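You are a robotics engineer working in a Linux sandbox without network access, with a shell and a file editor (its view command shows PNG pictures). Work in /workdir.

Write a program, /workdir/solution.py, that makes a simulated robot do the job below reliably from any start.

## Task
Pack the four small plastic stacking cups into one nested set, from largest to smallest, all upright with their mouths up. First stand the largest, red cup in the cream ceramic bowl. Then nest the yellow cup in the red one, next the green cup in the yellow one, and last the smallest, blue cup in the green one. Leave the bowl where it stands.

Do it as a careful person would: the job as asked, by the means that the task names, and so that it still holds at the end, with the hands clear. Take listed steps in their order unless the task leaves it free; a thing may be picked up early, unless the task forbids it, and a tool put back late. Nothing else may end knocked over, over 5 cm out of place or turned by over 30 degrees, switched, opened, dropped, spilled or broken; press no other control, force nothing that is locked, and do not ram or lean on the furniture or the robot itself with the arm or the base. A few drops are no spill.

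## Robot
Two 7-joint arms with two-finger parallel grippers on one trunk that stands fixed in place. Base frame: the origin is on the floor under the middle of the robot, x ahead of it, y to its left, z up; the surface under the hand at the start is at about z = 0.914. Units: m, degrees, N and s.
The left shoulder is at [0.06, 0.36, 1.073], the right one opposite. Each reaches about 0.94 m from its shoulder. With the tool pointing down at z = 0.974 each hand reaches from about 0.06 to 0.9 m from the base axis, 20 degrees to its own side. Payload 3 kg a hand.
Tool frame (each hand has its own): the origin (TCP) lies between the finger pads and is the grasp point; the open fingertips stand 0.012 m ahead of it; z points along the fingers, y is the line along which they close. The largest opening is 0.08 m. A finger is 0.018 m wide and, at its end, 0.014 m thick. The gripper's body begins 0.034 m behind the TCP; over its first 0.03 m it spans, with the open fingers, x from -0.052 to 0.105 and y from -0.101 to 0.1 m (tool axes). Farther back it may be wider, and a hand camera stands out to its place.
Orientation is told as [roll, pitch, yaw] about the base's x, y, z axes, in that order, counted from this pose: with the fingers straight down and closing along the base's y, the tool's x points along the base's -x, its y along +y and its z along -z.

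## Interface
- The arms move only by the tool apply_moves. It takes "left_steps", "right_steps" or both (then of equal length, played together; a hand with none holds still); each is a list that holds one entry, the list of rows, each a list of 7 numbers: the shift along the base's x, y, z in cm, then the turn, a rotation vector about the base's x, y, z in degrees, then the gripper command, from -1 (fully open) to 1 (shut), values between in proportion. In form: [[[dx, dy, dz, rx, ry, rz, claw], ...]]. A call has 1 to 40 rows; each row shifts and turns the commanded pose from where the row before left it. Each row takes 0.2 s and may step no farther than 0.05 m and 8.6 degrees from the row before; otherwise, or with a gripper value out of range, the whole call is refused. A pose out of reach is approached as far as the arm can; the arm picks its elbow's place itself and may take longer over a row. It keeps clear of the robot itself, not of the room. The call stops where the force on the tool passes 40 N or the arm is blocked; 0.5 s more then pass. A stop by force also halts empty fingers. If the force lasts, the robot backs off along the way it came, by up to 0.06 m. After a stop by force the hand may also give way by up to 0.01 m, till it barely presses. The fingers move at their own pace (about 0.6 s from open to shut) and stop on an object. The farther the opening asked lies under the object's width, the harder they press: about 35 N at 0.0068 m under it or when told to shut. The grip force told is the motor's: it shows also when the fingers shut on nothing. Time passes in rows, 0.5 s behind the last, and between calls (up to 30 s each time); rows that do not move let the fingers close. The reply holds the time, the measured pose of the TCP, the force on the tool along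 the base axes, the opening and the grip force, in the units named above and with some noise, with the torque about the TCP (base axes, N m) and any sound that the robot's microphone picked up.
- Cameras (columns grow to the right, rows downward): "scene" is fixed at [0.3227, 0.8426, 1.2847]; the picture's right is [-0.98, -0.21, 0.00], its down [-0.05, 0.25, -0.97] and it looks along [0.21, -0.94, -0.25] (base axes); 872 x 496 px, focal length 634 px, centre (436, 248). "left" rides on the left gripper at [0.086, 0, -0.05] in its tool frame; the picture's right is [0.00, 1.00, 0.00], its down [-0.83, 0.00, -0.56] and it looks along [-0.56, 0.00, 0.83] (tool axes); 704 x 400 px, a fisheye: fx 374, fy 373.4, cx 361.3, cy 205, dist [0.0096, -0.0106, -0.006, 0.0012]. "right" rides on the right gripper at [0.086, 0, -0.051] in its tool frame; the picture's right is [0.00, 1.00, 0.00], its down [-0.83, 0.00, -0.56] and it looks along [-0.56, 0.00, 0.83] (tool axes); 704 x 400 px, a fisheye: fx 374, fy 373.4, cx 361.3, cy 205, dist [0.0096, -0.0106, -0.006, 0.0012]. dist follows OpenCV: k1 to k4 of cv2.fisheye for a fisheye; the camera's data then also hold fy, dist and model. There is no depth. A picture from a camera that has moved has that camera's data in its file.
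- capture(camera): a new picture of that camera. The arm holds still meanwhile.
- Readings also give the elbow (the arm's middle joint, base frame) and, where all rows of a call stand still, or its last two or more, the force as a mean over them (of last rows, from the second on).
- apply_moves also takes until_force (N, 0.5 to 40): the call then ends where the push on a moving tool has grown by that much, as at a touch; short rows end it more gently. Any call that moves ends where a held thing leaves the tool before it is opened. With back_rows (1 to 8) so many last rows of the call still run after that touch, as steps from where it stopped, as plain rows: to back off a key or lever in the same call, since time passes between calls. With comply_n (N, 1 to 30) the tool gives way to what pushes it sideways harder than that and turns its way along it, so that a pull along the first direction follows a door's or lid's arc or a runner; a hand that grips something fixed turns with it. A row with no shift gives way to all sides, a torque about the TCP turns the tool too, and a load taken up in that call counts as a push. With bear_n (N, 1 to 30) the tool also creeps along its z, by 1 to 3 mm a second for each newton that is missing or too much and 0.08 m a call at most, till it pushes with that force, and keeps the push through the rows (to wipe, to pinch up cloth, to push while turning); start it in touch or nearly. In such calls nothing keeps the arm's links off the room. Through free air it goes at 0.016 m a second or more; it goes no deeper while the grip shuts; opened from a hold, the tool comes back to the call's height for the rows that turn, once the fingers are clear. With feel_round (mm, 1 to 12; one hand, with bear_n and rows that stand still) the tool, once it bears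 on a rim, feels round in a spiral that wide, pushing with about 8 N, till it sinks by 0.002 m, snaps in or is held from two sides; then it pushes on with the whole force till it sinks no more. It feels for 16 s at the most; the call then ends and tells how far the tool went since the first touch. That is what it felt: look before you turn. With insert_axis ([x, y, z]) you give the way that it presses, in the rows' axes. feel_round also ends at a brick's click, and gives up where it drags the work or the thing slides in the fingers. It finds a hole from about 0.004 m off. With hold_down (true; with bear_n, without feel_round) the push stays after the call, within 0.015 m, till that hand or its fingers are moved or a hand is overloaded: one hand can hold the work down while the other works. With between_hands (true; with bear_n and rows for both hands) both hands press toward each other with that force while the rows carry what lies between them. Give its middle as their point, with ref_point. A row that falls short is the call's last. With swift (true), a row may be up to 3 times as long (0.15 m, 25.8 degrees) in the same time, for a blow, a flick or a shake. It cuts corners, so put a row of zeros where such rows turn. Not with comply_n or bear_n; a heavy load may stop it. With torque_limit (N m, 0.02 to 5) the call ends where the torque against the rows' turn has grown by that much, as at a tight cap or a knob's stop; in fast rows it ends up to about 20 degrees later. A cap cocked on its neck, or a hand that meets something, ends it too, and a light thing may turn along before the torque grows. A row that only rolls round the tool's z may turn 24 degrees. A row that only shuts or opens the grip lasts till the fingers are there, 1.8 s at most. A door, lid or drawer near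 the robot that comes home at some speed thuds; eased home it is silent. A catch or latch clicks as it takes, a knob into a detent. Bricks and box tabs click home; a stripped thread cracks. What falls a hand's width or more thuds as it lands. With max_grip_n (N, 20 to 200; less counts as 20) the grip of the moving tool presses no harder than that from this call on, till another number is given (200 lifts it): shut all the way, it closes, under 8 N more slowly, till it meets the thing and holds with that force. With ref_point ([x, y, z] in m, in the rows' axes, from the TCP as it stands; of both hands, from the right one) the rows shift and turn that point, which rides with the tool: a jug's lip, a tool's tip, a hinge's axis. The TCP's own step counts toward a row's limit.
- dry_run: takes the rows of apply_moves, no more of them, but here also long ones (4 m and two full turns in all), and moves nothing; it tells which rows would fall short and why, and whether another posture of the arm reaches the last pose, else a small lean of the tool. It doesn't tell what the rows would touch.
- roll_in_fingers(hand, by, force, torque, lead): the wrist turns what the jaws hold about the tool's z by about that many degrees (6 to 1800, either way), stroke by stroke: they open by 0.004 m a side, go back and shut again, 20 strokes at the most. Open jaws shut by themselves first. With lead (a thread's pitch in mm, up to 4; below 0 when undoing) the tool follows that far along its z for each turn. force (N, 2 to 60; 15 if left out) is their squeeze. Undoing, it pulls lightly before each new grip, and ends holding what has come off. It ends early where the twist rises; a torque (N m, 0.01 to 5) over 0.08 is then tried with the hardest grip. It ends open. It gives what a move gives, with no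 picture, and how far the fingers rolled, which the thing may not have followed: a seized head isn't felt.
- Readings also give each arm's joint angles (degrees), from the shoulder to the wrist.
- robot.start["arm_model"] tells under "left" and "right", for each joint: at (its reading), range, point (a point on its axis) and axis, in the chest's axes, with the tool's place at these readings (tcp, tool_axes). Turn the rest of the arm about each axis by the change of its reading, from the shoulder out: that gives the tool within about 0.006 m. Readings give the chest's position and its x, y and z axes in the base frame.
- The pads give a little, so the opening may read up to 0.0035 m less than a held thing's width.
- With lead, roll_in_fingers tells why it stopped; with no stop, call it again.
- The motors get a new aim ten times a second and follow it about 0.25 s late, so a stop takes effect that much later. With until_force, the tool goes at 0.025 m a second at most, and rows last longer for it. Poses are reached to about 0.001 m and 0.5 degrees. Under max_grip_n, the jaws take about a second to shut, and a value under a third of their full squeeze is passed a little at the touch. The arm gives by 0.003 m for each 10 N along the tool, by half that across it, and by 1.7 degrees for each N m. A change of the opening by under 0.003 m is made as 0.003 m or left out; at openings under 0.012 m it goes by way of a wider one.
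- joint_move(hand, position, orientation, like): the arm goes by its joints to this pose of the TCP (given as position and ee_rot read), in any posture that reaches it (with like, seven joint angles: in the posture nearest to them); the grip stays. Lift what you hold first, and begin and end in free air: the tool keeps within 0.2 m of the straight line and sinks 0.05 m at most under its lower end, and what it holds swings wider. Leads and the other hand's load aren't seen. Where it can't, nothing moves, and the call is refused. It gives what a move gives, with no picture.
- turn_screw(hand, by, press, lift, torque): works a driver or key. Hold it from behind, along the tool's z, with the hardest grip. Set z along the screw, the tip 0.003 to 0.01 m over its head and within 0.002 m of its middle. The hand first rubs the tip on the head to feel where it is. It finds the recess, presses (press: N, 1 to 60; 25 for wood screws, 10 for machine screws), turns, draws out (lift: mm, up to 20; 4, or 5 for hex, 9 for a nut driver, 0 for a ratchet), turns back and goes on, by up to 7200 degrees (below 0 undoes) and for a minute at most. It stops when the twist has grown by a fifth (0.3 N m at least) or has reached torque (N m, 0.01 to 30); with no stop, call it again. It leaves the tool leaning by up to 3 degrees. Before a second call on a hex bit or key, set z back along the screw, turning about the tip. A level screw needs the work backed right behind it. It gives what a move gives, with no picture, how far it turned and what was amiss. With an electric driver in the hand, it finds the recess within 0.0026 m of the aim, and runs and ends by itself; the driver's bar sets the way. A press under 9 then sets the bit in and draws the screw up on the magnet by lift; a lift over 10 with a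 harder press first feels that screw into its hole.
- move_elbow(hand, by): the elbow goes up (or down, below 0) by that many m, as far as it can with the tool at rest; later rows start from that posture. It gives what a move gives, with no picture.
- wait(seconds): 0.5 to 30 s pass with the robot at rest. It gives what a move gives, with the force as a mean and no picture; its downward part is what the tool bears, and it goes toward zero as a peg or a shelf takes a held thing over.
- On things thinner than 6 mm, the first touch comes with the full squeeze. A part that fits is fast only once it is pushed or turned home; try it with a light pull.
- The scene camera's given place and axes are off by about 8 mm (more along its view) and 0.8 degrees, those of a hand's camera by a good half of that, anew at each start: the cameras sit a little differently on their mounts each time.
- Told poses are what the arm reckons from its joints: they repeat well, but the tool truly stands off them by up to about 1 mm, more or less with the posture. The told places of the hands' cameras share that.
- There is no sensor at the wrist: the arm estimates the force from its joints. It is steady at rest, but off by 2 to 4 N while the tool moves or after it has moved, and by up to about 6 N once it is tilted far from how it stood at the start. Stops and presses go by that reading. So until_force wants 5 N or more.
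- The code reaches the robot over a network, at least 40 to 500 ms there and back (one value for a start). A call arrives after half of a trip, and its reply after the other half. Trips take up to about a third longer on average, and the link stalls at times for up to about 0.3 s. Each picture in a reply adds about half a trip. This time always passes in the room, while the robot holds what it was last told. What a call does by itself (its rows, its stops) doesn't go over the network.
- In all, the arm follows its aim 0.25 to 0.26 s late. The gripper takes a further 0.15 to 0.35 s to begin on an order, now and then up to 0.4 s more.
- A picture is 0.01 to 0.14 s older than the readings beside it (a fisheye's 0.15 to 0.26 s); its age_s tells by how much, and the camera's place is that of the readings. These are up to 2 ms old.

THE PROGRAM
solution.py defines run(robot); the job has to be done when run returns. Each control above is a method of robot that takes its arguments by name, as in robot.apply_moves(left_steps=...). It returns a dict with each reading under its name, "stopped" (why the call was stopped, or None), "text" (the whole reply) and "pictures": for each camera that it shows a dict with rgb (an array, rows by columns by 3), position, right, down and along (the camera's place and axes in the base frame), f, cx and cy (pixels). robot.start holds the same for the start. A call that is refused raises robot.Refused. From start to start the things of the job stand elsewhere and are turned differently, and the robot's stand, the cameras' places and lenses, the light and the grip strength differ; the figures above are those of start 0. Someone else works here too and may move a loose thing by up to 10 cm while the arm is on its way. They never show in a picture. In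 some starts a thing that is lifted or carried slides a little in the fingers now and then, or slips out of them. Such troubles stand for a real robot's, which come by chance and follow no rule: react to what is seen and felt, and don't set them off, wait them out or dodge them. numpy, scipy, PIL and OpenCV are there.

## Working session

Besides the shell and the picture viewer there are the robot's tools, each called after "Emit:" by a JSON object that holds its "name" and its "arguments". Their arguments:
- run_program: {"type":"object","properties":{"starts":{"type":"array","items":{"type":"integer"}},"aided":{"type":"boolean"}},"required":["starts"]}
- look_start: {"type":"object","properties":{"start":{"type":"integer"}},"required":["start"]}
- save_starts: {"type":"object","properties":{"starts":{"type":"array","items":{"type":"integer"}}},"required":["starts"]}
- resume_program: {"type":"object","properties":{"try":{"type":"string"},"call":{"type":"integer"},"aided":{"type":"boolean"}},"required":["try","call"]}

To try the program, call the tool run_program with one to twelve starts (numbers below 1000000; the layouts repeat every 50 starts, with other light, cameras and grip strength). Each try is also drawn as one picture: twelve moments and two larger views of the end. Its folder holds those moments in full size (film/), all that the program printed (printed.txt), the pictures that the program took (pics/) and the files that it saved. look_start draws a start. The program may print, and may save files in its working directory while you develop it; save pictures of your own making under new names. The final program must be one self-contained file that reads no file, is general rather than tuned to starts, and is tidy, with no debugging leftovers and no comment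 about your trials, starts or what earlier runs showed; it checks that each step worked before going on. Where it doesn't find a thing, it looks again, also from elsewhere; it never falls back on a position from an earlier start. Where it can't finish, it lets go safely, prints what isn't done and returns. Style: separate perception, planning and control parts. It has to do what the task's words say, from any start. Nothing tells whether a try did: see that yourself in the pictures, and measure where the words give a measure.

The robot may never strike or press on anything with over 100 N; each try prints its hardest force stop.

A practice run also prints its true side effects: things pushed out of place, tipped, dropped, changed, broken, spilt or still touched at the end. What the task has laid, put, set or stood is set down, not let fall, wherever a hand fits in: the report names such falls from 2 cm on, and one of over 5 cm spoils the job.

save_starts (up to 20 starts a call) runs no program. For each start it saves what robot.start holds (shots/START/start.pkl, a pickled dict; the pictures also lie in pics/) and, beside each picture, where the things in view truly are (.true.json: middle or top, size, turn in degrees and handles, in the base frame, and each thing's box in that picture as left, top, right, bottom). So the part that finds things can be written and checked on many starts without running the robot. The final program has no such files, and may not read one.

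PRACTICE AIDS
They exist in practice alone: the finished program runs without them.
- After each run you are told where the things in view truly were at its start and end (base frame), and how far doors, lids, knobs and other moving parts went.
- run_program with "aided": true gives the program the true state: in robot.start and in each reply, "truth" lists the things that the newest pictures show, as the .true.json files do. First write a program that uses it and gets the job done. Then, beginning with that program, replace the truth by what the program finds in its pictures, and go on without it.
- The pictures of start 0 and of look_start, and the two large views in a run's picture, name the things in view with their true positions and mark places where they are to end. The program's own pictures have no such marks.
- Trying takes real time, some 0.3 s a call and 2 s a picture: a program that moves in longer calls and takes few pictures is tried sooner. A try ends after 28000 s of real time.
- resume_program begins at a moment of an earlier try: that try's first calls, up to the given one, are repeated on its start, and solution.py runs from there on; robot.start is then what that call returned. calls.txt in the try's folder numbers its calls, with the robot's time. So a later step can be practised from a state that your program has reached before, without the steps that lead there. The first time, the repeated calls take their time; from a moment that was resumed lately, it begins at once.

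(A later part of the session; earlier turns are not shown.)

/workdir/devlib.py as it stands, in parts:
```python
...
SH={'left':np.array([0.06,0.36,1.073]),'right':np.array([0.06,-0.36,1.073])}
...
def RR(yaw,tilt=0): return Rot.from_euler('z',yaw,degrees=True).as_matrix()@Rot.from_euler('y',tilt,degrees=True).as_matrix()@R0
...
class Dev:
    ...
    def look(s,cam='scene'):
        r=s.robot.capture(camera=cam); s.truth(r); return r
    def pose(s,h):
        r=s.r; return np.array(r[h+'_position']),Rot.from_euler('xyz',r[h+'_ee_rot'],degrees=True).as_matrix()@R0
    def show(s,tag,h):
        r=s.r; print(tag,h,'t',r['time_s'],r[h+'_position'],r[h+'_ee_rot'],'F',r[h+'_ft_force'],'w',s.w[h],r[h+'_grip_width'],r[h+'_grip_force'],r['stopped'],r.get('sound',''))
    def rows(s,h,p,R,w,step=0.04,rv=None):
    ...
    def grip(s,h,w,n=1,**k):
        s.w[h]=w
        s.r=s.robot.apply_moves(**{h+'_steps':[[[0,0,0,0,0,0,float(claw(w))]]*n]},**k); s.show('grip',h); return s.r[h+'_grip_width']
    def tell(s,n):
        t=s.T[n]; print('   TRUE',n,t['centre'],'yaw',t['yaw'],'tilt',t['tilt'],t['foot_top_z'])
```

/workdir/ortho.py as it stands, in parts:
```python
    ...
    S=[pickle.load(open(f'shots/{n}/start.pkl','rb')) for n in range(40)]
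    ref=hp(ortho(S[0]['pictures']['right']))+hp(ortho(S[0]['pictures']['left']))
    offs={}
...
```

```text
go right t 126.6 [0.5968, -0.3508, 1.1421] [0.1, 2.4, -166.9] F [1.1, 1.4, 0.3] w 0 0.0 16.2 None 
   TRUE blue [0.833, -0.182, 0.934] yaw -54.0 tilt 0 [0.914, 0.955]
go right t 128.5 [0.5968, -0.3507, 1.1423] [0.1, 2.4, -166.9] F [1.3, 1.2, 0.3] w 0 0.0 16.0 None 
go right t 129.7 [0.5971, -0.3496, 1.1423] [0.1, 2.4, -166.9] F [1.3, 0.6, 0.2] w 0 0.0 16.6 None 
grip right t 131.2 [0.5971, -0.3497, 1.1423] [0.1, 2.4, -166.9] F [1.3, 0.6, 0.0] w 0.011 0.0111 0.1 None 
grip right t 132.8 [0.5971, -0.3497, 1.1423] [0.1, 2.4, -166.9] F [1.1, 0.6, 0.0] w 0.018000000000000002 0.0181 0.1 None 
go right t 134.0 [0.5978, -0.3492, 1.1419] [0.1, 2.4, -166.9] F [1.1, 1.3, -0.2] w 0.018000000000000002 0.0181 0.1 None 
   TRUE blue [0.833, -0.182, 0.934] yaw -54.0 tilt 0 [0.914, 0.955]
go right t 135.9 [0.598, -0.3483, 1.141] [0.1, 2.4, -166.4] F [1.2, 0.8, 0.5] w 0.018000000000000002 0.0181 0.1 None 
   TRUE blue [0.833, -0.182, 0.934] yaw -54.0 tilt 0 [0.914, 0.955]
   TRUE bowl [0.643, -0.114, 0.94] yaw 131.0 tilt 0 [0.914, 0.965]
go right t 137.8 [0.5982, -0.3472, 1.1409] [0.1, 2.4, -166.4] F [0.9, 0.5, 0.4] w 0.018000000000000002 0.0181 0.0 None 
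go right t 138.9 [0.5978, -0.3459, 1.1394] [0.1, 2.4, -166.4] F [0.8, 0.6, 0.7] w 0.018000000000000002 0.0181 0.0 None 
   TRUE blue [0.833, -0.182, 0.934] yaw -54.0 tilt 0 [0.914, 0.955]
Traceback (most recent call last):
  File "solution.py", line 86, in run
    go(h,q-[0,0,0.008],y,t,step=0.002,until_force=6); D.look(h); D.tell(name)
    ~~^^^^^^^^^^^^^^^^^^^^^^^^^^^^^^^^^^^^^^^^^^^^^^
  File "solution.py", line 53, in go
    return D.go(h,p,RR(y,t),w,**k)
           ~~~~^^^^^^^^^^^^^^^^^^^
  File "solution.py", line 28, in go
    s.r=s.robot.apply_moves(**{h+'_steps':[s.rows(h,p,R,w,step,rv)+[[0,0,0,0,0,0,float(claw(w))]]*extra]},**k); s.show('go',h); return s.r
        ~~~~~~~~~~~~~~~~~~~^^^^^^^^^^^^^^^^^^^^^^^^^^^^^^^^^^^^^^^^^^^^^^^^^^^^^^^^^^^^^^^^^^^^^^^^^^^^^^^^^^^
Refused: the rows must be a list of 1 to 40 entries

start 11: the program ran to its end; ended at 128 s after 80 calls; force stops 0; side effects: none; picture: runs/006_start11/film.png
truly, at the start (base frame, m): stacking cup middle [0.557, 0.339, 0.948], turned 168.0 degrees; side bowl middle [0.406, 0.038, 0.94], turned 65.0 degrees; stacking cup middle [0.44, -0.391, 0.943], turned -67.0 degrees; stacking cup middle [0.736, 0.091, 0.939], turned 5.0 degrees; stacking cup middle [0.57, -0.145, 0.934], turned -169.0 degrees; pothos cutting middle [0.796, -0.536, 1.029], turned 90.0 degrees
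truly, at the end (base frame, m): stacking cup middle [0.406, 0.038, 0.961], turned 128.0 degrees; side bowl middle [0.406, 0.038, 0.94], turned 65.0 degrees; stacking cup middle [0.407, 0.038, 0.961], turned -15.0 degrees; stacking cup middle [0.407, 0.037, 0.96], turned -15.0 degrees; stacking cup middle [0.407, 0.036, 0.96], turned -143.0 degrees
ilt 0 [0.935, 0.985]
grip left t 92.5 [0.4071, 0.0379, 0.9841] [0.1, 0.1, -42.7] F [-1.8, -0.7, -2.7] w 0.0125 0.0125 0.1 None 
go left t 94.1 [0.4069, 0.0378, 1.0603] [0.0, 0.1, -42.7] F [0.4, -1.6, -1.7] w 0.0125 0.0125 0.1 None 
   TRUE green [0.407, 0.037, 0.96] yaw -15.0 tilt 0 [0.935, 0.985]
   TRUE bowl [0.406, 0.038, 0.94] yaw 65.0 tilt 0 [0.914, 0.965]
===== blue right 0
go left t 98.3 [0.4201, 0.4804, 1.2195] [-0.1, 0.0, -42.7] F [-0.1, -2.3, -1.6] w 0.0125 0.0125 0.0 None 
go right t 102.1 [0.5707, -0.1456, 1.0411] [0.0, 0.0, 23.0] F [-1.4, 0.0, 0.9] w 0 0.0 27.3 None 
   TRUE blue [0.57, -0.145, 0.934] yaw -169.0 tilt 0 [0.914, 0.955]
go right t 103.9 [0.5692, -0.1455, 0.9845] [0.0, 0.1, 22.7] F [-1.2, 0.1, 0.7] w 0 0.0 27.8 None 
go right t 105.9 [0.5702, -0.1431, 0.955] [0.0, 0.1, 22.8] F [-1.1, -0.3, 0.9] w 0 0.0 27.5 None 
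grip right t 107.3 [0.5705, -0.1437, 0.9553] [0.0, 0.1, 23.0] F [-1.1, 0.3, 0.6] w 0.011 0.0106 0.1 None 
grip right t 113.1 [0.5705, -0.1437, 0.9552] [0.0, 0.1, 23.0] F [-1.2, 0.3, 0.3] w 0.018000000000000002 0.0138 0.0 None 
go right t 115.0 [0.5694, -0.1447, 1.0457] [0.0, 0.0, 22.5] F [-0.8, 1.0, -1.9] w 0.018000000000000002 0.0138 0.0 None 
   TRUE blue [0.569, -0.146, 1.025] yaw -170.0 tilt 0 [1.004, 1.046]
go right t 118.1 [0.4063, 0.0373, 1.0454] [-0.3, -0.2, 49.2] F [-1.2, -1.0, -1.1] w 0.018000000000000002 0.0138 0.1 None 
   TRUE blue [0.406, 0.036, 1.025] yaw -144.0 tilt 0 [1.004, 1.046]
   TRUE bowl [0.406, 0.038, 0.94] yaw 65.0 tilt 0 [0.914, 0.965]
go right t 119.7 [0.4065, 0.0373, 1.0469] [0.3, -0.2, 48.6] F [-1.4, -0.6, -1.8] w 0.018000000000000002 0.0138 0.0 None 
go right t 121.5 [0.407, 0.0371, 0.9859] [-0.2, 0.4, 49.1] F [-0.9, 0.7, 1.6] w 0.018000000000000002 0.0138 0.1 None 
   TRUE blue [0.407, 0.036, 0.964] yaw -144.0 tilt 0 [0.944, 0.985]
go right t 123.9 [0.4072, 0.0375, 0.9804] [0.0, 0.2, 49.2] F [-1.2, -0.1, 2.0] w 0.018000000000000002 0.0138 0.0 stopped in row 5 (right hand): the force on the tool changed by as much as was asked; the commanded pose now lies on the row's line, as far along as the tool got 
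   TRUE blue [0.407, 0.036, 0.96] yaw -144.0 tilt 0 [0.939, 0.98]
grip right t 126.0 [0.4072, 0.0374, 0.9804] [0.0, 0.2, 49.2] F [-1.6, 0.0, 0.8] w 0 0.0 28.7 None 
go right t 127.7 [0.4063, 0.0364, 1.0598] [0.0, -0.2, 48.6] F [-1.3, 0.3, -1.4] w 0 0.0 28.4 None 
   TRUE blue [0.407, 0.036, 0.96] yaw -143.0 tilt 0 [0.939, 0.98]
   TRUE bowl [0.406, 0.038, 0.94] yaw 65.0 tilt 0 [0.914, 0.965]
```

```bash
cd /workdir; f(){ sed -E 's/F \[[^]]*\] //; s/0000000[0-9]+//; s/9999999[0-9]+//; s/; the commanded.*//' | cut -c1-150; }; head -22 runs/006_start5/printed.txt | f; echo; grep -A26 "= green" runs/006_start9/printed.txt | f; grep -h "LOST\|left the tool" runs/006*/printed.txt | f; grep -h "TRUE" runs/006*/printed.txt | grep -v "tilt [01] " | head
```

```text
===== red right 0
go left t 2.7 [0.4192, 0.4802, 1.2197] [-0.2, 0.0, 0.0] w 0.08 0.08 0.1 None 
go right t 5.1 [0.5938, -0.1171, 1.0401] [0.1, 0.0, 24.6] w 0.027 0.027 0.0 None 
   TRUE red [0.594, -0.118, 0.948] yaw -174.0 tilt 0 [0.914, 0.982]
go right t 6.1 [0.5936, -0.1185, 1.0126] [0.1, -0.1, 24.1] w 0.027 0.027 0.1 None 
go right t 7.2 [0.5939, -0.118, 0.9818] [0.1, 0.0, 24.6] w 0.027 0.027 0.1 None 
grip right t 8.4 [0.5939, -0.118, 0.9817] [0.1, 0.0, 24.6] w 0.046 0.046 0.0 None 
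grip right t 9.5 [0.5939, -0.118, 0.9817] [0.1, 0.0, 24.6] w 0.053 0.053 0.0 None 
go right t 11.1 [0.5939, -0.1182, 1.0731] [-0.2, 0.3, 24.1] w 0.053 0.053 0.0 None 
   TRUE red [0.625, -0.023, 0.948] yaw -173.0 tilt 0 [0.914, 0.982]
go right t 13.1 [0.7712, -0.0846, 1.0736] [0.0, -0.1, 21.3] w 0.053 0.053 0.1 None 
   TRUE red [0.625, -0.023, 0.948] yaw -173.0 tilt 0 [0.914, 0.982]
   TRUE bowl [0.772, -0.085, 0.94] yaw -68.0 tilt 0 [0.914, 0.965]
go right t 14.0 [0.7724, -0.0858, 1.0725] [0.0, -0.1, 21.3] w 0.053 0.053 0.1 None 
go right t 15.5 [0.7719, -0.0848, 1.0042] [0.0, -0.1, 20.8] w 0.053 0.053 0.0 None 
   TRUE red [0.625, -0.023, 0.948] yaw -173.0 tilt 0 [0.914, 0.982]
go right t 18.4 [0.7721, -0.0846, 0.9842] [0.0, -0.1, 21.3] w 0.053 0.053 0.1 None 
   TRUE red [0.625, -0.023, 0.948] yaw -173.0 tilt 0 [0.914, 0.982]
grip right t 19.8 [0.7721, -0.0846, 0.9844] [0.0, -0.1, 21.3] w 0.035 0.035 0.0 None 
go right t 21.2 [0.7717, -0.0846, 1.059] [-0.3, 0.3, 20.8] w 0.035 0.035 0.1 None 
   TRUE red [0.625, -0.023, 0.948] yaw -173.0 tilt 0 [0.914, 0.982]
   TRUE bowl [0.772, -0.085, 0.94] yaw -68.0 tilt 0 [0.914, 0.965]

===== green left 0
go right t 60.7 [0.4191, -0.4803, 1.2199] [0.3, -0.3, 48.4] w 0.023 0.0241 0.1 None 
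go left t 63.6 [0.691, 0.2662, 1.0414] [0.1, -0.1, -8.4] w 0.0045 0.0052 0.1 None 
   TRUE green [0.691, 0.267, 0.939] yaw -10.0 tilt 0 [0.914, 0.964]
go left t 65.6 [0.691, 0.2678, 0.9929] [0.0, 0.0, -8.4] w 0.0045 0.0052 0.2 None 
go left t 66.9 [0.691, 0.2667, 0.9642] [0.0, 0.0, -8.4] w 0.0045 0.0052 0.0 None 
grip left t 68.4 [0.6911, 0.2667, 0.9644] [0.0, 0.0, -8.4] w 0.0235 0.0232 0.1 None 
grip left t 69.9 [0.6911, 0.2667, 0.9644] [0.0, 0.0, -8.4] w 0.0305 0.0302 0.1 None 
go left t 71.8 [0.6915, 0.2674, 1.0551] [0.0, -0.1, -8.4] w 0.0305 0.0302 0.1 None 
   TRUE green [0.775, 0.281, 0.939] yaw -7.0 tilt 0 [0.914, 0.964]
go left t 75.7 [0.4224, 0.0514, 1.0544] [0.2, 0.0, -40.1] w 0.0305 0.0302 0.0 None 
   TRUE green [0.775, 0.281, 0.939] yaw -7.0 tilt 0 [0.914, 0.964]
   TRUE bowl [0.423, 0.051, 0.94] yaw 78.0 tilt 0 [0.914, 0.965]
go left t 77.3 [0.4231, 0.05, 1.0548] [-0.6, 0.4, -40.6] w 0.0305 0.0302 0.0 None 
go left t 79.2 [0.4232, 0.05, 0.992] [0.4, -0.2, -40.6] w 0.0305 0.0302 0.0 None 
   TRUE green [0.775, 0.281, 0.939] yaw -7.0 tilt 0 [0.914, 0.964]
go left t 82.6 [0.4235, 0.0499, 0.9803] [-0.2, -0.3, -40.6] w 0.0305 0.0301 0.1 stopped in row 10 (left hand): the force on the tool changed by as muc
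   TRUE green [0.775, 0.281, 0.939] yaw -7.0 tilt 0 [0.914, 0.964]
grip left t 85.2 [0.4235, 0.0498, 0.9803] [-0.1, -0.3, -40.6] w 0.0125 0.0128 0.0 None 
go left t 86.9 [0.4222, 0.0504, 1.0594] [-0.3, 0.1, -40.6] w 0.0125 0.0128 0.1 None 
   TRUE green [0.775, 0.281, 0.939] yaw -7.0 tilt 0 [0.914, 0.964]
   TRUE bowl [0.423, 0.051, 0.94] yaw 78.0 tilt 0 [0.914, 0.965]
===== blue right 0
go left t 91.4 [0.4197, 0.48, 1.2205] [-0.4, 0.0, -40.7] w 0.0125 0.0128 0.1 None 
go right t 95.1 [0.7684, -0.1241, 1.0406] [0.1, 0.1, 18.4] w 0 0.0 31.3 None 
   TRUE blue [0.768, -0.124, 0.934] yaw -157.0 tilt 0 [0.914, 0.955]
go right t 96.9 [0.7678, -0.1246, 0.9849] [-0.2, -0.2, 18.4] w 0 0.0 31.3 None 
```

```bash
cd /workdir; cat > e.py <<'E'
import pickle, builtins
LOG=open('log.txt','w')
def print(*a): builtins.print(*a,file=LOG,flush=True)
H={'red':.068,'yellow':.059,'green':.05,'blue':.041}
W0={'red':.047,'yellow':.036,'green':.0245,'blue':.012}
FOOT={'red':.927,'yellow':.9315,'green':.935,'blue':.939}
def reach(t):
    th=np.radians(t); dz=0.97+0.207*np.cos(th)-0.088*np.sin(th)-1.073
    return np.sqrt(0.7194**2-dz**2)+0.088*np.cos(th)+0.207*np.sin(th)
def need(h,c):
    d=np.linalg.norm((np.array(c)-SH[h])[:2])
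    for t in range(0,46,2):
        if reach(t)-(0.025 if t<20 else 0.012 if t<36 else 0.002 if t<44 else -0.004)>d: return t
    return 99
def head(h,c): return np.degrees(np.arctan2(*(np.array(c)-SH[h])[1::-1]))
def run(robot):
    D=Dev(robot); cur=None; data=[]
    def keep(tag,r,h):
        data.append(dict(tag=tag,hand=h,cam=r['pictures'][h],pos=r[h+'_position'],rot=r[h+'_ee_rot'],w=r[h+'_grip_width'],truth=dict(D.T)))
    def snap(tag,h):
        D.r=D.look(h); keep(tag,D.r,h)
    for h in SH: keep('start',robot.start,h)
    for tag,x,z,lean in (('side',0.62,1.25,0),('back',0.68,1.22,15)):
        st={}
        for h,s in (('left',1),('right',-1)):
            p0,R=D.pose(h); d=np.array([x,0.27*s,z])-p0
            Rt=RR(-s*(90 if tag=='side' else 180),lean); rv=Rot.from_matrix(Rt@R.T).as_rotvec(degrees=True)
            st[h+'_steps']=[[[float(v) for v in (*(d*100/12),*(rv/12),-1)]]*12]
        D.r=robot.apply_moves(**st)
        for h in SH: snap(tag,h); D.show(tag,h)
    PARK={'left':[0.50,0.50,1.22],'right':[0.50,-0.50,1.22]}
    def go(h,p,y,t,w=None,**k):
        r=D.go(h,p,RR(y,t),w,**k); print('    ',r[h+'_joint angles'],np.round(np.array(r[h+'_position'])-p,4)); return r
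    def tcp(h,c,top,t):
        a=head(h,c); u=np.array([np.cos(np.radians(a)),np.sin(np.radians(a)),0]); th=np.radians(t)
        y=a-180
        depth=0.012-0.003*t/35
        tip=np.array([c[0],c[1],top-depth])+u*0.4*(depth+0.009*np.sin(th))*np.tan(th)
        return tip-0.012*RR(y,t)[:,2],y,u
    try:
     for name in H:
      for attempt in range(3):
        D.look(); c=D.T[name]['centre']; b=D.T['bowl']['centre']
        if D.T[name]['tilt']>8: print('TIPPED',name); builtins.print('TIPPED'); return
        h=min(SH,key=lambda h:(max(need(h,c),need(h,b)),np.linalg.norm(np.array(c)-SH[h])))
        t=max(need(h,c),need(h,b),12); print('=====',name,h,t)
        if t>45: builtins.print('FAR'); return
        if cur!=h:
            o='left' if h=='right' else 'right'
            D.go(o,PARK[o],RR(head(o,PARK[o])+180,10)); cur=h
        p,y,u=tcp(h,c,D.T[name]['foot_top_z'][1],t)
        go(h,np.array([p[0],p[1],1.05])-0.02*u,y,t,max(0,W0[name]-0.02)); snap('hover '+name,h); D.tell(name)
        c=D.T[name]['centre']; p,y,u=tcp(h,c,D.T[name]['foot_top_z'][1],t)
        go(h,[p[0],p[1],p[2]+0.025],y,t); snap('close '+name,h); D.tell(name)
        if np.linalg.norm(np.array(c)-D.T[name]['centre'])>0.003: builtins.print('MOVED at close',name); go(h,[p[0],p[1],1.05],y,t); continue
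        go(h,p,y,t,step=0.015); snap('in '+name,h); D.tell(name)
        if np.linalg.norm(np.array(c)-D.T[name]['centre'])>0.003: builtins.print('MOVED at in',name); go(h,[p[0],p[1],1.05],y,t); continue
        D.grip(h,W0[name]-0.001); D.grip(h,W0[name]+0.006)
        zc=1.005+H[name]
        go(h,[p[0],p[1],zc],y,t,step=0.02); lost=D.r['stopped']; snap('lifted '+name,h); D.tell(name)
        if lost or D.T[name]['foot_top_z'][0]<0.95: builtins.print('LOST lift',name); continue
        q,y,u=tcp(h,b,FOOT[name]+H[name],t)
        go(h,np.array([q[0],q[1],zc+0.02])-0.05*u,y,t,step=0.03); lost=D.r['stopped']; snap('short '+name,h); D.tell(name); D.tell('bowl')
        if lost or D.T[name]['foot_top_z'][0]<0.95: builtins.print('LOST carry',name); continue
        i=list(H).index(name); b=D.T['bowl' if i==0 else list(H)[i-1]]['centre']
        q,y,u=tcp(h,b,FOOT[name]+H[name],t)
        go(h,[q[0],q[1],zc],y,t); snap('over '+name,h); D.tell(name)
        dz=D.r[h+'_position'][2]-D.T[name]['foot_top_z'][1]
        if abs(dz)>0.003 or D.T[name]['tilt']>2: builtins.print('SLID',name,dz,D.T[name]['tilt'])
        go(h,q+[0,0,0.008],y,t,step=0.015)
        go(h,q-[0,0,0.008],y,t,step=0.002,until_force=6); snap('seated '+name,h); D.tell(name)
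        D.grip(h,max(0,W0[name]-0.012),2)
        go(h,np.array([q[0],q[1],1.03]),y,t,step=0.02)
        go(h,np.array([q[0],q[1],1.08])-0.03*u,y,t); snap('after '+name,h); D.tell(name); D.tell('bowl')
        break
    finally:
        pickle.dump(data,open('data.pkl','wb'))
E
cat devlib.py e.py > solution.py
```

```text
(no output)
```

Emit:
{"name": "run_program", "arguments": {"starts": [12,13,14,15,16,17,18,19,20,21,22,23], "aided": true}}

```text
start 12: the program crashed; ended at 3 s after 2 calls; force stops 0; side effects: none; picture: runs/007_start12/film.png
truly, at the start (base frame, m): stacking cup middle [0.444, 0.186, 0.948], turned 1.0 degrees; side bowl middle [0.444, 0.055, 0.94], turned -102.0 degrees; stacking cup middle [0.661, -0.215, 0.943], turned 147.0 degrees; stacking cup middle [0.646, 0.206, 0.939], turned 35.0 degrees; stacking cup middle [0.856, -0.053, 0.934], turned -157.0 degrees
truly, at the end (base frame, m): stacking cup middle [0.444, 0.186, 0.948], turned 1.0 degrees; side bowl middle [0.444, 0.055, 0.94], turned -102.0 degrees; stacking cup middle [0.661, -0.215, 0.943], turned 147.0 degrees; stacking cup middle [0.646, 0.206, 0.939], turned 35.0 degrees; stacking cup middle [0.856, -0.053, 0.934], turned -157.0 degrees; pothos cutting middle [0.846, -0.486, 1.029], turned 90.0 degrees; paper plate middle [0.66, -0.525, 0.924], turned 90.0 degrees; chocolate cookie middle [0.668, -0.532, 0.924], turned 90.0 degrees; glass plant bowl middle [0.845, -0.5, 0.976], turned 90.0 degrees
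Traceback (most recent call last):
  File "solution.py", line 63, in run
    for h in SH: snap(tag,h); D.show(tag,h)
                 ~~~~^^^^^^^
  File "solution.py", line 54, in snap
    D.r=D.look(h); keep(tag,D.r,h)
                   ~~~~^^^^^^^^^^^
  File "solution.py", line 52, in keep
    data.append(dict(tag=tag,hand=h,cam=r['pictures'][h],pos=r[h+'_position'],rot=r[h+'_ee_rot'],w=r[h+'_grip_width'],truth=dict(D.T)))
                                                             ~^^^^^^^^^^^^^^^
KeyError: 'left_position'

start 13: the program crashed; ended at 4 s after 2 calls; force stops 0; side effects: none; picture: runs/007_start13/film.png
truly, at the start (base frame, m): stacking cup middle [0.633, 0.067, 0.948], turned 72.0 degrees; side bowl middle [0.813, 0.04, 0.94], turned -117.0 degrees; stacking cup middle [0.58, -0.284, 0.943], turned 68.0 degrees; stacking cup middle [0.929, -0.106, 0.939], turned 107.0 degrees; stacking cup middle [0.938, -0.328, 0.934], turned -117.0 degrees
truly, at the end (base frame, m): stacking cup middle [0.633, 0.067, 0.948], turned 72.0 degrees; side bowl middle [0.813, 0.04, 0.94], turned -117.0 degrees; stacking cup middle [0.58, -0.284, 0.943], turned 68.0 degrees; stacking cup middle [0.929, -0.106, 0.939], turned 107.0 degrees; stacking cup middle [0.938, -0.328, 0.934], turned -117.0 degrees
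Traceback (most recent call last):
  File "solution.py", line 63, in run
    for h in SH: snap(tag,h); D.show(tag,h)
                 ~~~~^^^^^^^
  File "solution.py", line 54, in snap
    D.r=D.look(h); keep(tag,D.r,h)
                   ~~~~^^^^^^^^^^^
  File "solution.py", line 52, in keep
    data.append(dict(tag=tag,hand=h,cam=r['pictures'][h],pos=r[h+'_position'],rot=r[h+'_ee_rot'],w=r[h+'_grip_width'],truth=dict(D.T)))
                                                             ~^^^^^^^^^^^^^^^
KeyError: 'left_position'

start 14: the program crashed; ended at 4 s after 2 calls; force stops 0; side effects: none; picture: runs/007_start14/film.png
truly, at the start (base frame, m): stacking cup middle [0.488, 0.382, 0.948], turned -33.0 degrees; side bowl middle [0.38, 0.097, 0.94], turned -48.0 degrees; stacking cup middle [0.441, -0.303, 0.943], turned -159.0 degrees; stacking cup middle [0.795, 0.182, 0.939], turned 111.0 degrees; stacking cup middle [0.73, -0.007, 0.934], turned 129.0 degrees; pothos cutting middle [0.846, -0.486, 1.029], turned 90.0 degrees
truly, at the end (base frame, m): stacking cup middle [0.488, 0.382, 0.948], turned -33.0 degrees; side bowl middle [0.38, 0.097, 0.94], turned -48.0 degrees; stacking cup middle [0.441, -0.303, 0.943], turned -159.0 degrees; stacking cup middle [0.795, 0.182, 0.939], turned 111.0 degrees; stacking cup middle [0.73, -0.007, 0.934], turned 129.0 degrees; pothos cutting middle [0.846, -0.486, 1.029], turned 90.0 degrees; paper plate middle [0.66, -0.525, 0.924], turned 90.0 degrees; chocolate cookie middle [0.668, -0.532, 0.924], turned 90.0 degrees; glass plant bowl middle [0.845, -0.5, 0.976], turned 90.0 degrees
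Traceback (most recent call last):
  File "solution.py", line 63, in run
    for h in SH: snap(tag,h); D.show(tag,h)
                 ~~~~^^^^^^^
  File "solution.py", line 54, in snap
    D.r=D.look(h); keep(tag,D.r,h)
                   ~~~~^^^^^^^^^^^
  File "solution.py", line 52, in keep
    data.append(dict(tag=tag,hand=h,cam=r['pictures'][h],pos=r[h+'_position'],rot=r[h+'_ee_rot'],w=r[h+'_grip_width'],truth=dict(D.T)))
                                                             ~^^^^^^^^^^^^^^^
KeyError: 'left_position'

start 15: the program crashed; ended at 3 s after 2 calls; force stops 0; side effects: none; picture: runs/007_start15/film.png
truly, at the start (base frame, m): stacking cup middle [0.514, 0.246, 0.948], turned 102.0 degrees; side bowl middle [0.668, -0.011, 0.94], turned -58.0 degrees; stacking cup middle [0.502, -0.372, 0.943], turned -6.0 degrees; stacking cup middle [0.696, 0.189, 0.939], turned 13.0 degrees; stacking cup middle [0.763, -0.336, 0.934], turned 30.0 degrees
truly, at the end (base frame, m): stacking cup middle [0.514, 0.246, 0.948], turned 102.0 degrees; side bowl middle [0.668, -0.011, 0.94], turned -58.0 degrees; stacking cup middle [0.502, -0.372, 0.943], turned -6.0 degrees; stacking cup middle [0.696, 0.189, 0.939], turned 13.0 degrees; stacking cup middle [0.763, -0.336, 0.934], turned 30.0 degrees
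Traceback (most recent call last):
  File "solution.py", line 63, in run
    for h in SH: snap(tag,h); D.show(tag,h)
                 ~~~~^^^^^^^
  File "solution.py", line 54, in snap
    D.r=D.look(h); keep(tag,D.r,h)
                   ~~~~^^^^^^^^^^^
  File "solution.py", line 52, in keep
    data.append(dict(tag=tag,hand=h,cam=r['pictures'][h],pos=r[h+'_position'],rot=r[h+'_ee_rot'],w=r[h+'_grip_width'],truth=dict(D.T)))
                                                             ~^^^^^^^^^^^^^^^
KeyError: 'left_position'

start 16: the program crashed; ended at 4 s after 2 calls; force stops 0; side effects: none; picture: runs/007_start16/film.png
truly, at the start (base frame, m): stacking cup middle [0.418, 0.373, 0.948], turned 13.0 degrees; side bowl middle [0.418, 0.111, 0.94], turned 56.0 degrees; stacking cup middle [0.667, -0.199, 0.943], turned 150.0 degrees; stacking cup middle [0.607, 0.269, 0.939], turned -35.0 degrees; stacking cup middle [0.786, -0.122, 0.934], turned -81.0 degrees
truly, at the end (base frame, m): stacking cup middle [0.418, 0.373, 0.948], turned 13.0 degrees; side bowl middle [0.418, 0.111, 0.94], turned 56.0 degrees; stacking cup middle [0.667, -0.199, 0.943], turned 150.0 degrees; stacking cup middle [0.607, 0.269, 0.939], turned -35.0 degrees; stacking cup middle [0.786, -0.122, 0.934], turned -81.0 degrees; pothos cutting middle [0.896, -0.436, 1.029], turned 90.0 degrees; paper plate middle [0.71, -0.475, 0.924], turned 90.0 degrees; chocolate cookie middle [0.718, -0.482, 0.924], turned 90.0 degrees; glass plant bowl middle [0.895, -0.45, 0.976], turned 90.0 degrees
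Traceback (most recent call last):
  File "solution.py", line 63, in run
    for h in SH: snap(tag,h); D.show(tag,h)
                 ~~~~^^^^^^^
  File "solution.py", line 54, in snap
    D.r=D.look(h); keep(tag,D.r,h)
                   ~~~~^^^^^^^^^^^
  File "solution.py", line 52, in keep
    data.append(dict(tag=tag,hand=h,cam=r['pictures'][h],pos=r[h+'_position'],rot=r[h+'_ee_rot'],w=r[h+'_grip_width'],truth=dict(D.T)))
                                                             ~^^^^^^^^^^^^^^^
KeyError: 'left_position'

start 17: the program crashed; ended at 3 s after 2 calls; force stops 0; side effects: none; picture: runs/007_start17/film.png
truly, at the start (base frame, m): stacking cup middle [0.543, 0.039, 0.948], turned -70.0 degrees; side bowl middle [0.799, -0.017, 0.94], turned -150.0 degrees; stacking cup middle [0.544, -0.335, 0.943], turned -179.0 degrees; stacking cup middle [0.872, 0.162, 0.939], turned 79.0 degrees; stacking cup middle [0.891, -0.428, 0.934], turned 71.0 degrees
truly, at the end (base frame, m): stacking cup middle [0.543, 0.039, 0.948], turned -70.0 degrees; side bowl middle [0.799, -0.017, 0.94], turned -150.0 degrees; stacking cup middle [0.544, -0.335, 0.943], turned -179.0 degrees; stacking cup middle [0.872, 0.162, 0.939], turned 79.0 degrees; stacking cup middle [0.891, -0.428, 0.934], turned 71.0 degrees
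Traceback (most recent call last):
  File "solution.py", line 63, in run
    for h in SH: snap(tag,h); D.show(tag,h)
                 ~~~~^^^^^^^
  File "solution.py", line 54, in snap
    D.r=D.look(h); keep(tag,D.r,h)
                   ~~~~^^^^^^^^^^^
  File "solution.py", line 52, in keep
    data.append(dict(tag=tag,hand=h,cam=r['pictures'][h],pos=r[h+'_position'],rot=r[h+'_ee_rot'],w=r[h+'_grip_width'],truth=dict(D.T)))
                                                             ~^^^^^^^^^^^^^^^
KeyError: 'left_position'

start 18: the program crashed; ended at 4 s after 2 calls; force stops 0; side effects: none; picture: runs/007_start18/film.png
truly, at the start (base frame, m): stacking cup middle [0.74, 0.361, 0.948], turned 178.0 degrees; side bowl middle [0.558, -0.008, 0.94], turned 179.0 degrees; stacking cup middle [0.699, -0.189, 0.943], turned 131.0 degrees; stacking cup middle [0.88, 0.16, 0.939], turned -140.0 degrees; stacking cup middle [0.803, -0.119, 0.934], turned -52.0 degrees
truly, at the end (base frame, m): stacking cup middle [0.74, 0.361, 0.948], turned 178.0 degrees; side bowl middle [0.558, -0.008, 0.94], turned 179.0 degrees; stacking cup middle [0.699, -0.189, 0.943], turned 131.0 degrees; stacking cup middle [0.88, 0.16, 0.939], turned -140.0 degrees; stacking cup middle [0.803, -0.119, 0.934], turned -52.0 degrees
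Traceback (most recent call last):
  File "solution.py", line 63, in run
    for h in SH: snap(tag,h); D.show(tag,h)
                 ~~~~^^^^^^^
  File "solution.py", line 54, in snap
    D.r=D.look(h); keep(tag,D.r,h)
                   ~~~~^^^^^^^^^^^
  File "solution.py", line 52, in keep
    data.append(dict(tag=tag,hand=h,cam=r['pictures'][h],pos=r[h+'_position'],rot=r[h+'_ee_rot'],w=r[h+'_grip_width'],truth=dict(D.T)))
                                                             ~^^^^^^^^^^^^^^^
KeyError: 'left_position'

start 19: the program crashed; ended at 4 s after 2 calls; force stops 0; side effects: none; picture: runs/007_start19/film.png
truly, at the start (base frame, m): stacking cup middle [0.748, 0.318, 0.948], turned 179.0 degrees; side bowl middle [0.507, 0.008, 0.94], turned -153.0 degrees; stacking cup middle [0.595, -0.367, 0.943], turned -79.0 degrees; stacking cup middle [0.963, 0.154, 0.939], turned 124.0 degrees; stacking cup middle [0.775, -0.139, 0.934], turned 147.0 degrees
truly, at the end (base frame, m): stacking cup middle [0.748, 0.318, 0.948], turned 179.0 degrees; side bowl middle [0.507, 0.008, 0.94], turned -153.0 degrees; stacking cup middle [0.595, -0.367, 0.943], turned -79.0 degrees; stacking cup middle [0.963, 0.154, 0.939], turned 124.0 degrees; stacking cup middle [0.775, -0.139, 0.934], turned 147.0 degrees
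Traceback (most recent call last):
  File "solution.py", line 63, in run
    for h in SH: snap(tag,h); D.show(tag,h)
                 ~~~~^^^^^^^
  File "solution.py", line 54, in snap
    D.r=D.look(h); keep(tag,D.r,h)
                   ~~~~^^^^^^^^^^^
  File "solution.py", line 52, in keep
    data.append(dict(tag=tag,hand=h,cam=r['pictures'][h],pos=r[h+'_position'],rot=r[h+'_ee_rot'],w=r[h+'_grip_width'],truth=dict(D.T)))
                                                             ~^^^^^^^^^^^^^^^
KeyError: 'left_position'

start 20: the program crashed; ended at 4 s after 2 calls; force stops 0; side effects: none; picture: runs/007_start20/film.png
truly, at the start (base frame, m): stacking cup middle [0.341, 0.188, 0.948], turned -164.0 degrees; side bowl middle [0.42, 0.033, 0.94], turned -60.0 degrees; stacking cup middle [0.433, -0.266, 0.943], turned 105.0 degrees; stacking cup middle [0.572, 0.205, 0.939], turned 1.0 degrees; stacking cup middle [0.722, 0.135, 0.934], turned 20.0 degrees
truly, at the end (base frame, m): stacking cup middle [0.341, 0.188, 0.948], turned -164.0 degrees; side bowl middle [0.42, 0.033, 0.94], turned -60.0 degrees; stacking cup middle [0.433, -0.266, 0.943], turned 105.0 degrees; stacking cup middle [0.572, 0.205, 0.939], turned 1.0 degrees; stacking cup middle [0.722, 0.135, 0.934], turned 20.0 degrees; pothos cutting middle [0.846, -0.486, 1.029], turned 90.0 degrees; paper plate middle [0.66, -0.525, 0.924], turned 90.0 degrees; chocolate cookie middle [0.668, -0.532, 0.924], turned 90.0 degrees; glass plant bowl middle [0.845, -0.5, 0.976], turned 90.0 degrees
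Traceback (most recent call last):
  File "solution.py", line 63, in run
    for h in SH: snap(tag,h); D.show(tag,h)
                 ~~~~^^^^^^^
  File "solution.py", line 54, in snap
    D.r=D.look(h); keep(tag,D.r,h)
                   ~~~~^^^^^^^^^^^
  File "solution.py", line 52, in keep
    data.append(dict(tag=tag,hand=h,cam=r['pictures'][h],pos=r[h+'_position'],rot=r[h+'_ee_rot'],w=r[h+'_grip_width'],truth=dict(D.T)))
                                                             ~^^^^^^^^^^^^^^^
KeyError: 'left_position'

start 21: the program crashed; ended at 3 s after 2 calls; force stops 0; side effects: none; picture: runs/007_start21/film.png
truly, at the start (base frame, m): stacking cup middle [0.567, 0.134, 0.948], turned 99.0 degrees; side bowl middle [0.58, -0.049, 0.94], turned 122.0 degrees; stacking cup middle [0.747, -0.258, 0.943], turned -84.0 degrees; stacking cup middle [0.786, 0.329, 0.939], turned 41.0 degrees; stacking cup middle [0.794, -0.032, 0.934], turned 14.0 degrees; paper plate middle [0.81, -0.475, 0.924], turned 90.0 degrees; chocolate cookie middle [0.818, -0.482, 0.924], turned 90.0 degrees
truly, at the end (base frame, m): stacking cup middle [0.567, 0.134, 0.948], turned 99.0 degrees; side bowl middle [0.58, -0.049, 0.94], turned 122.0 degrees; stacking cup middle [0.747, -0.258, 0.943], turned -84.0 degrees; stacking cup middle [0.786, 0.329, 0.939], turned 41.0 degrees; stacking cup middle [0.794, -0.032, 0.934], turned 14.0 degrees; paper plate middle [0.81, -0.475, 0.924], turned 90.0 degrees; chocolate cookie middle [0.818, -0.482, 0.924], turned 90.0 degrees
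Traceback (most recent call last):
  File "solution.py", line 63, in run
    for h in SH: snap(tag,h); D.show(tag,h)
                 ~~~~^^^^^^^
  File "solution.py", line 54, in snap
    D.r=D.look(h); keep(tag,D.r,h)
                   ~~~~^^^^^^^^^^^
  File "solution.py", line 52, in keep
    data.append(dict(tag=tag,hand=h,cam=r['pictures'][h],pos=r[h+'_position'],rot=r[h+'_ee_rot'],w=r[h+'_grip_width'],truth=dict(D.T)))
                                                             ~^^^^^^^^^^^^^^^
KeyError: 'left_position'

start 22: the program crashed; ended at 3 s after 2 calls; force stops 0; side effects: none; picture: runs/007_start22/film.png
truly, at the start (base frame, m): stacking cup middle [0.549, 0.069, 0.948], turned 154.0 degrees; side bowl middle [0.595, -0.087, 0.94], turned -134.0 degrees; stacking cup middle [0.559, -0.314, 0.943], turned -63.0 degrees; stacking cup middle [0.832, -0.077, 0.939], turned 145.0 degrees; stacking cup middle [0.749, -0.165, 0.934], turned -99.0 degrees
truly, at the end (base frame, m): stacking cup middle [0.549, 0.069, 0.948], turned 154.0 degrees; side bowl middle [0.595, -0.087, 0.94], turned -134.0 degrees; stacking cup middle [0.559, -0.314, 0.943], turned -63.0 degrees; stacking cup middle [0.832, -0.077, 0.939], turned 145.0 degrees; stacking cup middle [0.749, -0.165, 0.934], turned -99.0 degrees
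Traceback (most recent call last):
  File "solution.py", line 63, in run
    for h in SH: snap(tag,h); D.show(tag,h)
                 ~~~~^^^^^^^
  File "solution.py", line 54, in snap
    D.r=D.look(h); keep(tag,D.r,h)
                   ~~~~^^^^^^^^^^^
  File "solution.py", line 52, in keep
    data.append(dict(tag=tag,hand=h,cam=r['pictures'][h],pos=r[h+'_position'],rot=r[h+'_ee_rot'],w=r[h+'_grip_width'],truth=dict(D.T)))
                                                             ~^^^^^^^^^^^^^^^
KeyError: 'left_position'

start 23: the program crashed; ended at 3 s after 2 calls; force stops 0; side effects: none; picture: runs/007_start23/film.png
truly, at the start (base frame, m): stacking cup middle [0.406, 0.357, 0.948], turned 77.0 degrees; side bowl middle [0.539, 0.137, 0.94], turned -35.0 degrees; stacking cup middle [0.523, -0.359, 0.943], turned 117.0 degrees; stacking cup middle [0.688, 0.194, 0.939], turned -86.0 degrees; stacking cup middle [0.837, -0.164, 0.934], turned 75.0 degrees
truly, at the end (base frame, m): stacking cup middle [0.406, 0.357, 0.948], turned 77.0 degrees; side bowl middle [0.539, 0.137, 0.94], turned -35.0 degrees; stacking cup middle [0.523, -0.359, 0.943], turned 117.0 degrees; stacking cup middle [0.688, 0.194, 0.939], turned -86.0 degrees; stacking cup middle [0.837, -0.164, 0.934], turned 75.0 degrees
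Traceback (most recent call last):
  File "solution.py", line 63, in run
    for h in SH: snap(tag,h); D.show(tag,h)
                 ~~~~^^^^^^^
  File "solution.py", line 54, in snap
    D.r=D.look(h); keep(tag,D.r,h)
                   ~~~~^^^^^^^^^^^
  File "solution.py", line 52, in keep
    data.append(dict(tag=tag,hand=h,cam=r['pictures'][h],pos=r[h+'_position'],rot=r[h+'_ee_rot'],w=r[h+'_grip_width'],truth=dict(D.T)))
                                                             ~^^^^^^^^^^^^^^^
KeyError: 'left_position'
```

```bash
cd /workdir; sed -i "s/D.r=D.look(h); keep(tag,D.r,h)/keep(tag,{**D.r,**D.look(h)},h)/" e.py; cat devlib.py e.py > solution.py
```

```text
(no output)
```

Emit:
{"name": "run_program", "arguments": {"starts": [13,19,20], "aided": true}}

```text
start 13: the program ran to its end; ended at 139 s after 96 calls; force stops 0; side effects: none; picture: runs/008_start13/film.png
truly, at the start (base frame, m): stacking cup middle [0.633, 0.067, 0.948], turned 72.0 degrees; side bowl middle [0.813, 0.04, 0.94], turned -117.0 degrees; stacking cup middle [0.58, -0.284, 0.943], turned 68.0 degrees; stacking cup middle [0.929, -0.106, 0.939], turned 107.0 degrees; stacking cup middle [0.938, -0.328, 0.934], turned -117.0 degrees
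truly, at the end (base frame, m): stacking cup middle [0.813, 0.04, 0.961], turned 77.0 degrees; side bowl middle [0.813, 0.04, 0.94], turned -117.0 degrees; stacking cup middle [0.813, 0.041, 0.961], turned 95.0 degrees; stacking cup middle [0.813, 0.04, 0.96], turned 120.0 degrees; stacking cup middle [0.814, 0.04, 0.96], turned -92.0 degrees

start 19: the program ran to its end; ended at 137 s after 98 calls; force stops 0; side effects: none; picture: runs/008_start19/film.png
truly, at the start (base frame, m): stacking cup middle [0.748, 0.318, 0.948], turned 179.0 degrees; side bowl middle [0.507, 0.008, 0.94], turned -153.0 degrees; stacking cup middle [0.595, -0.367, 0.943], turned -79.0 degrees; stacking cup middle [0.963, 0.154, 0.939], turned 124.0 degrees; stacking cup middle [0.775, -0.139, 0.934], turned 147.0 degrees
truly, at the end (base frame, m): stacking cup middle [0.507, 0.008, 0.961], turned 144.0 degrees; side bowl middle [0.507, 0.008, 0.94], turned -153.0 degrees; stacking cup middle [0.507, 0.008, 0.961], turned -39.0 degrees; stacking cup middle [0.506, 0.008, 0.96], turned 96.0 degrees; stacking cup middle [0.506, 0.007, 0.96], turned 169.0 degrees; wrap top drawer middle [0.66, -0.24, 0.77], slid to 0.0 (shut 0.0, open 0.43)
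truly, parts that move: serving drawer slides from 0 (shut) to 430 (open) mm: 0 at the start, 0 to 0 on the way, 0 at the end; wrap top drawer slides from 0 (shut) to 430 (open) mm: 0 at the start, 0 to 0 on the way, 0 at the end; wrap second drawer slides from 0 (shut) to 430 (open) mm: 0 at the start, 0 to 0 on the way, 0 at the end; label roll cover turns from 0 (shut) to 100 (open) degrees: -0 at the start, -0 to -0 on the way, -0 at the end

start 20: the program ran to its end; ended at 135 s after 97 calls; force stops 0; side effects: none; picture: runs/008_start20/film.png
truly, at the start (base frame, m): stacking cup middle [0.341, 0.188, 0.948], turned -164.0 degrees; side bowl middle [0.42, 0.033, 0.94], turned -60.0 degrees; stacking cup middle [0.433, -0.266, 0.943], turned 105.0 degrees; stacking cup middle [0.572, 0.205, 0.939], turned 1.0 degrees; stacking cup middle [0.722, 0.135, 0.934], turned 20.0 degrees
truly, at the end (base frame, m): stacking cup middle [0.42, 0.033, 0.961], turned -176.0 degrees; side bowl middle [0.42, 0.033, 0.94], turned -61.0 degrees; stacking cup middle [0.42, 0.033, 0.961], turned 139.0 degrees; stacking cup middle [0.42, 0.032, 0.96], turned -23.0 degrees; stacking cup middle [0.419, 0.031, 0.96], turned 1.0 degrees; paper plate middle [0.66, -0.525, 0.924], turned 90.0 degrees; chocolate cookie middle [0.668, -0.532, 0.924], turned 90.0 degrees; pothos cutting middle [0.846, -0.486, 1.029], turned 90.0 degrees; glass plant bowl middle [0.845, -0.5, 0.976], turned 90.0 degrees
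```

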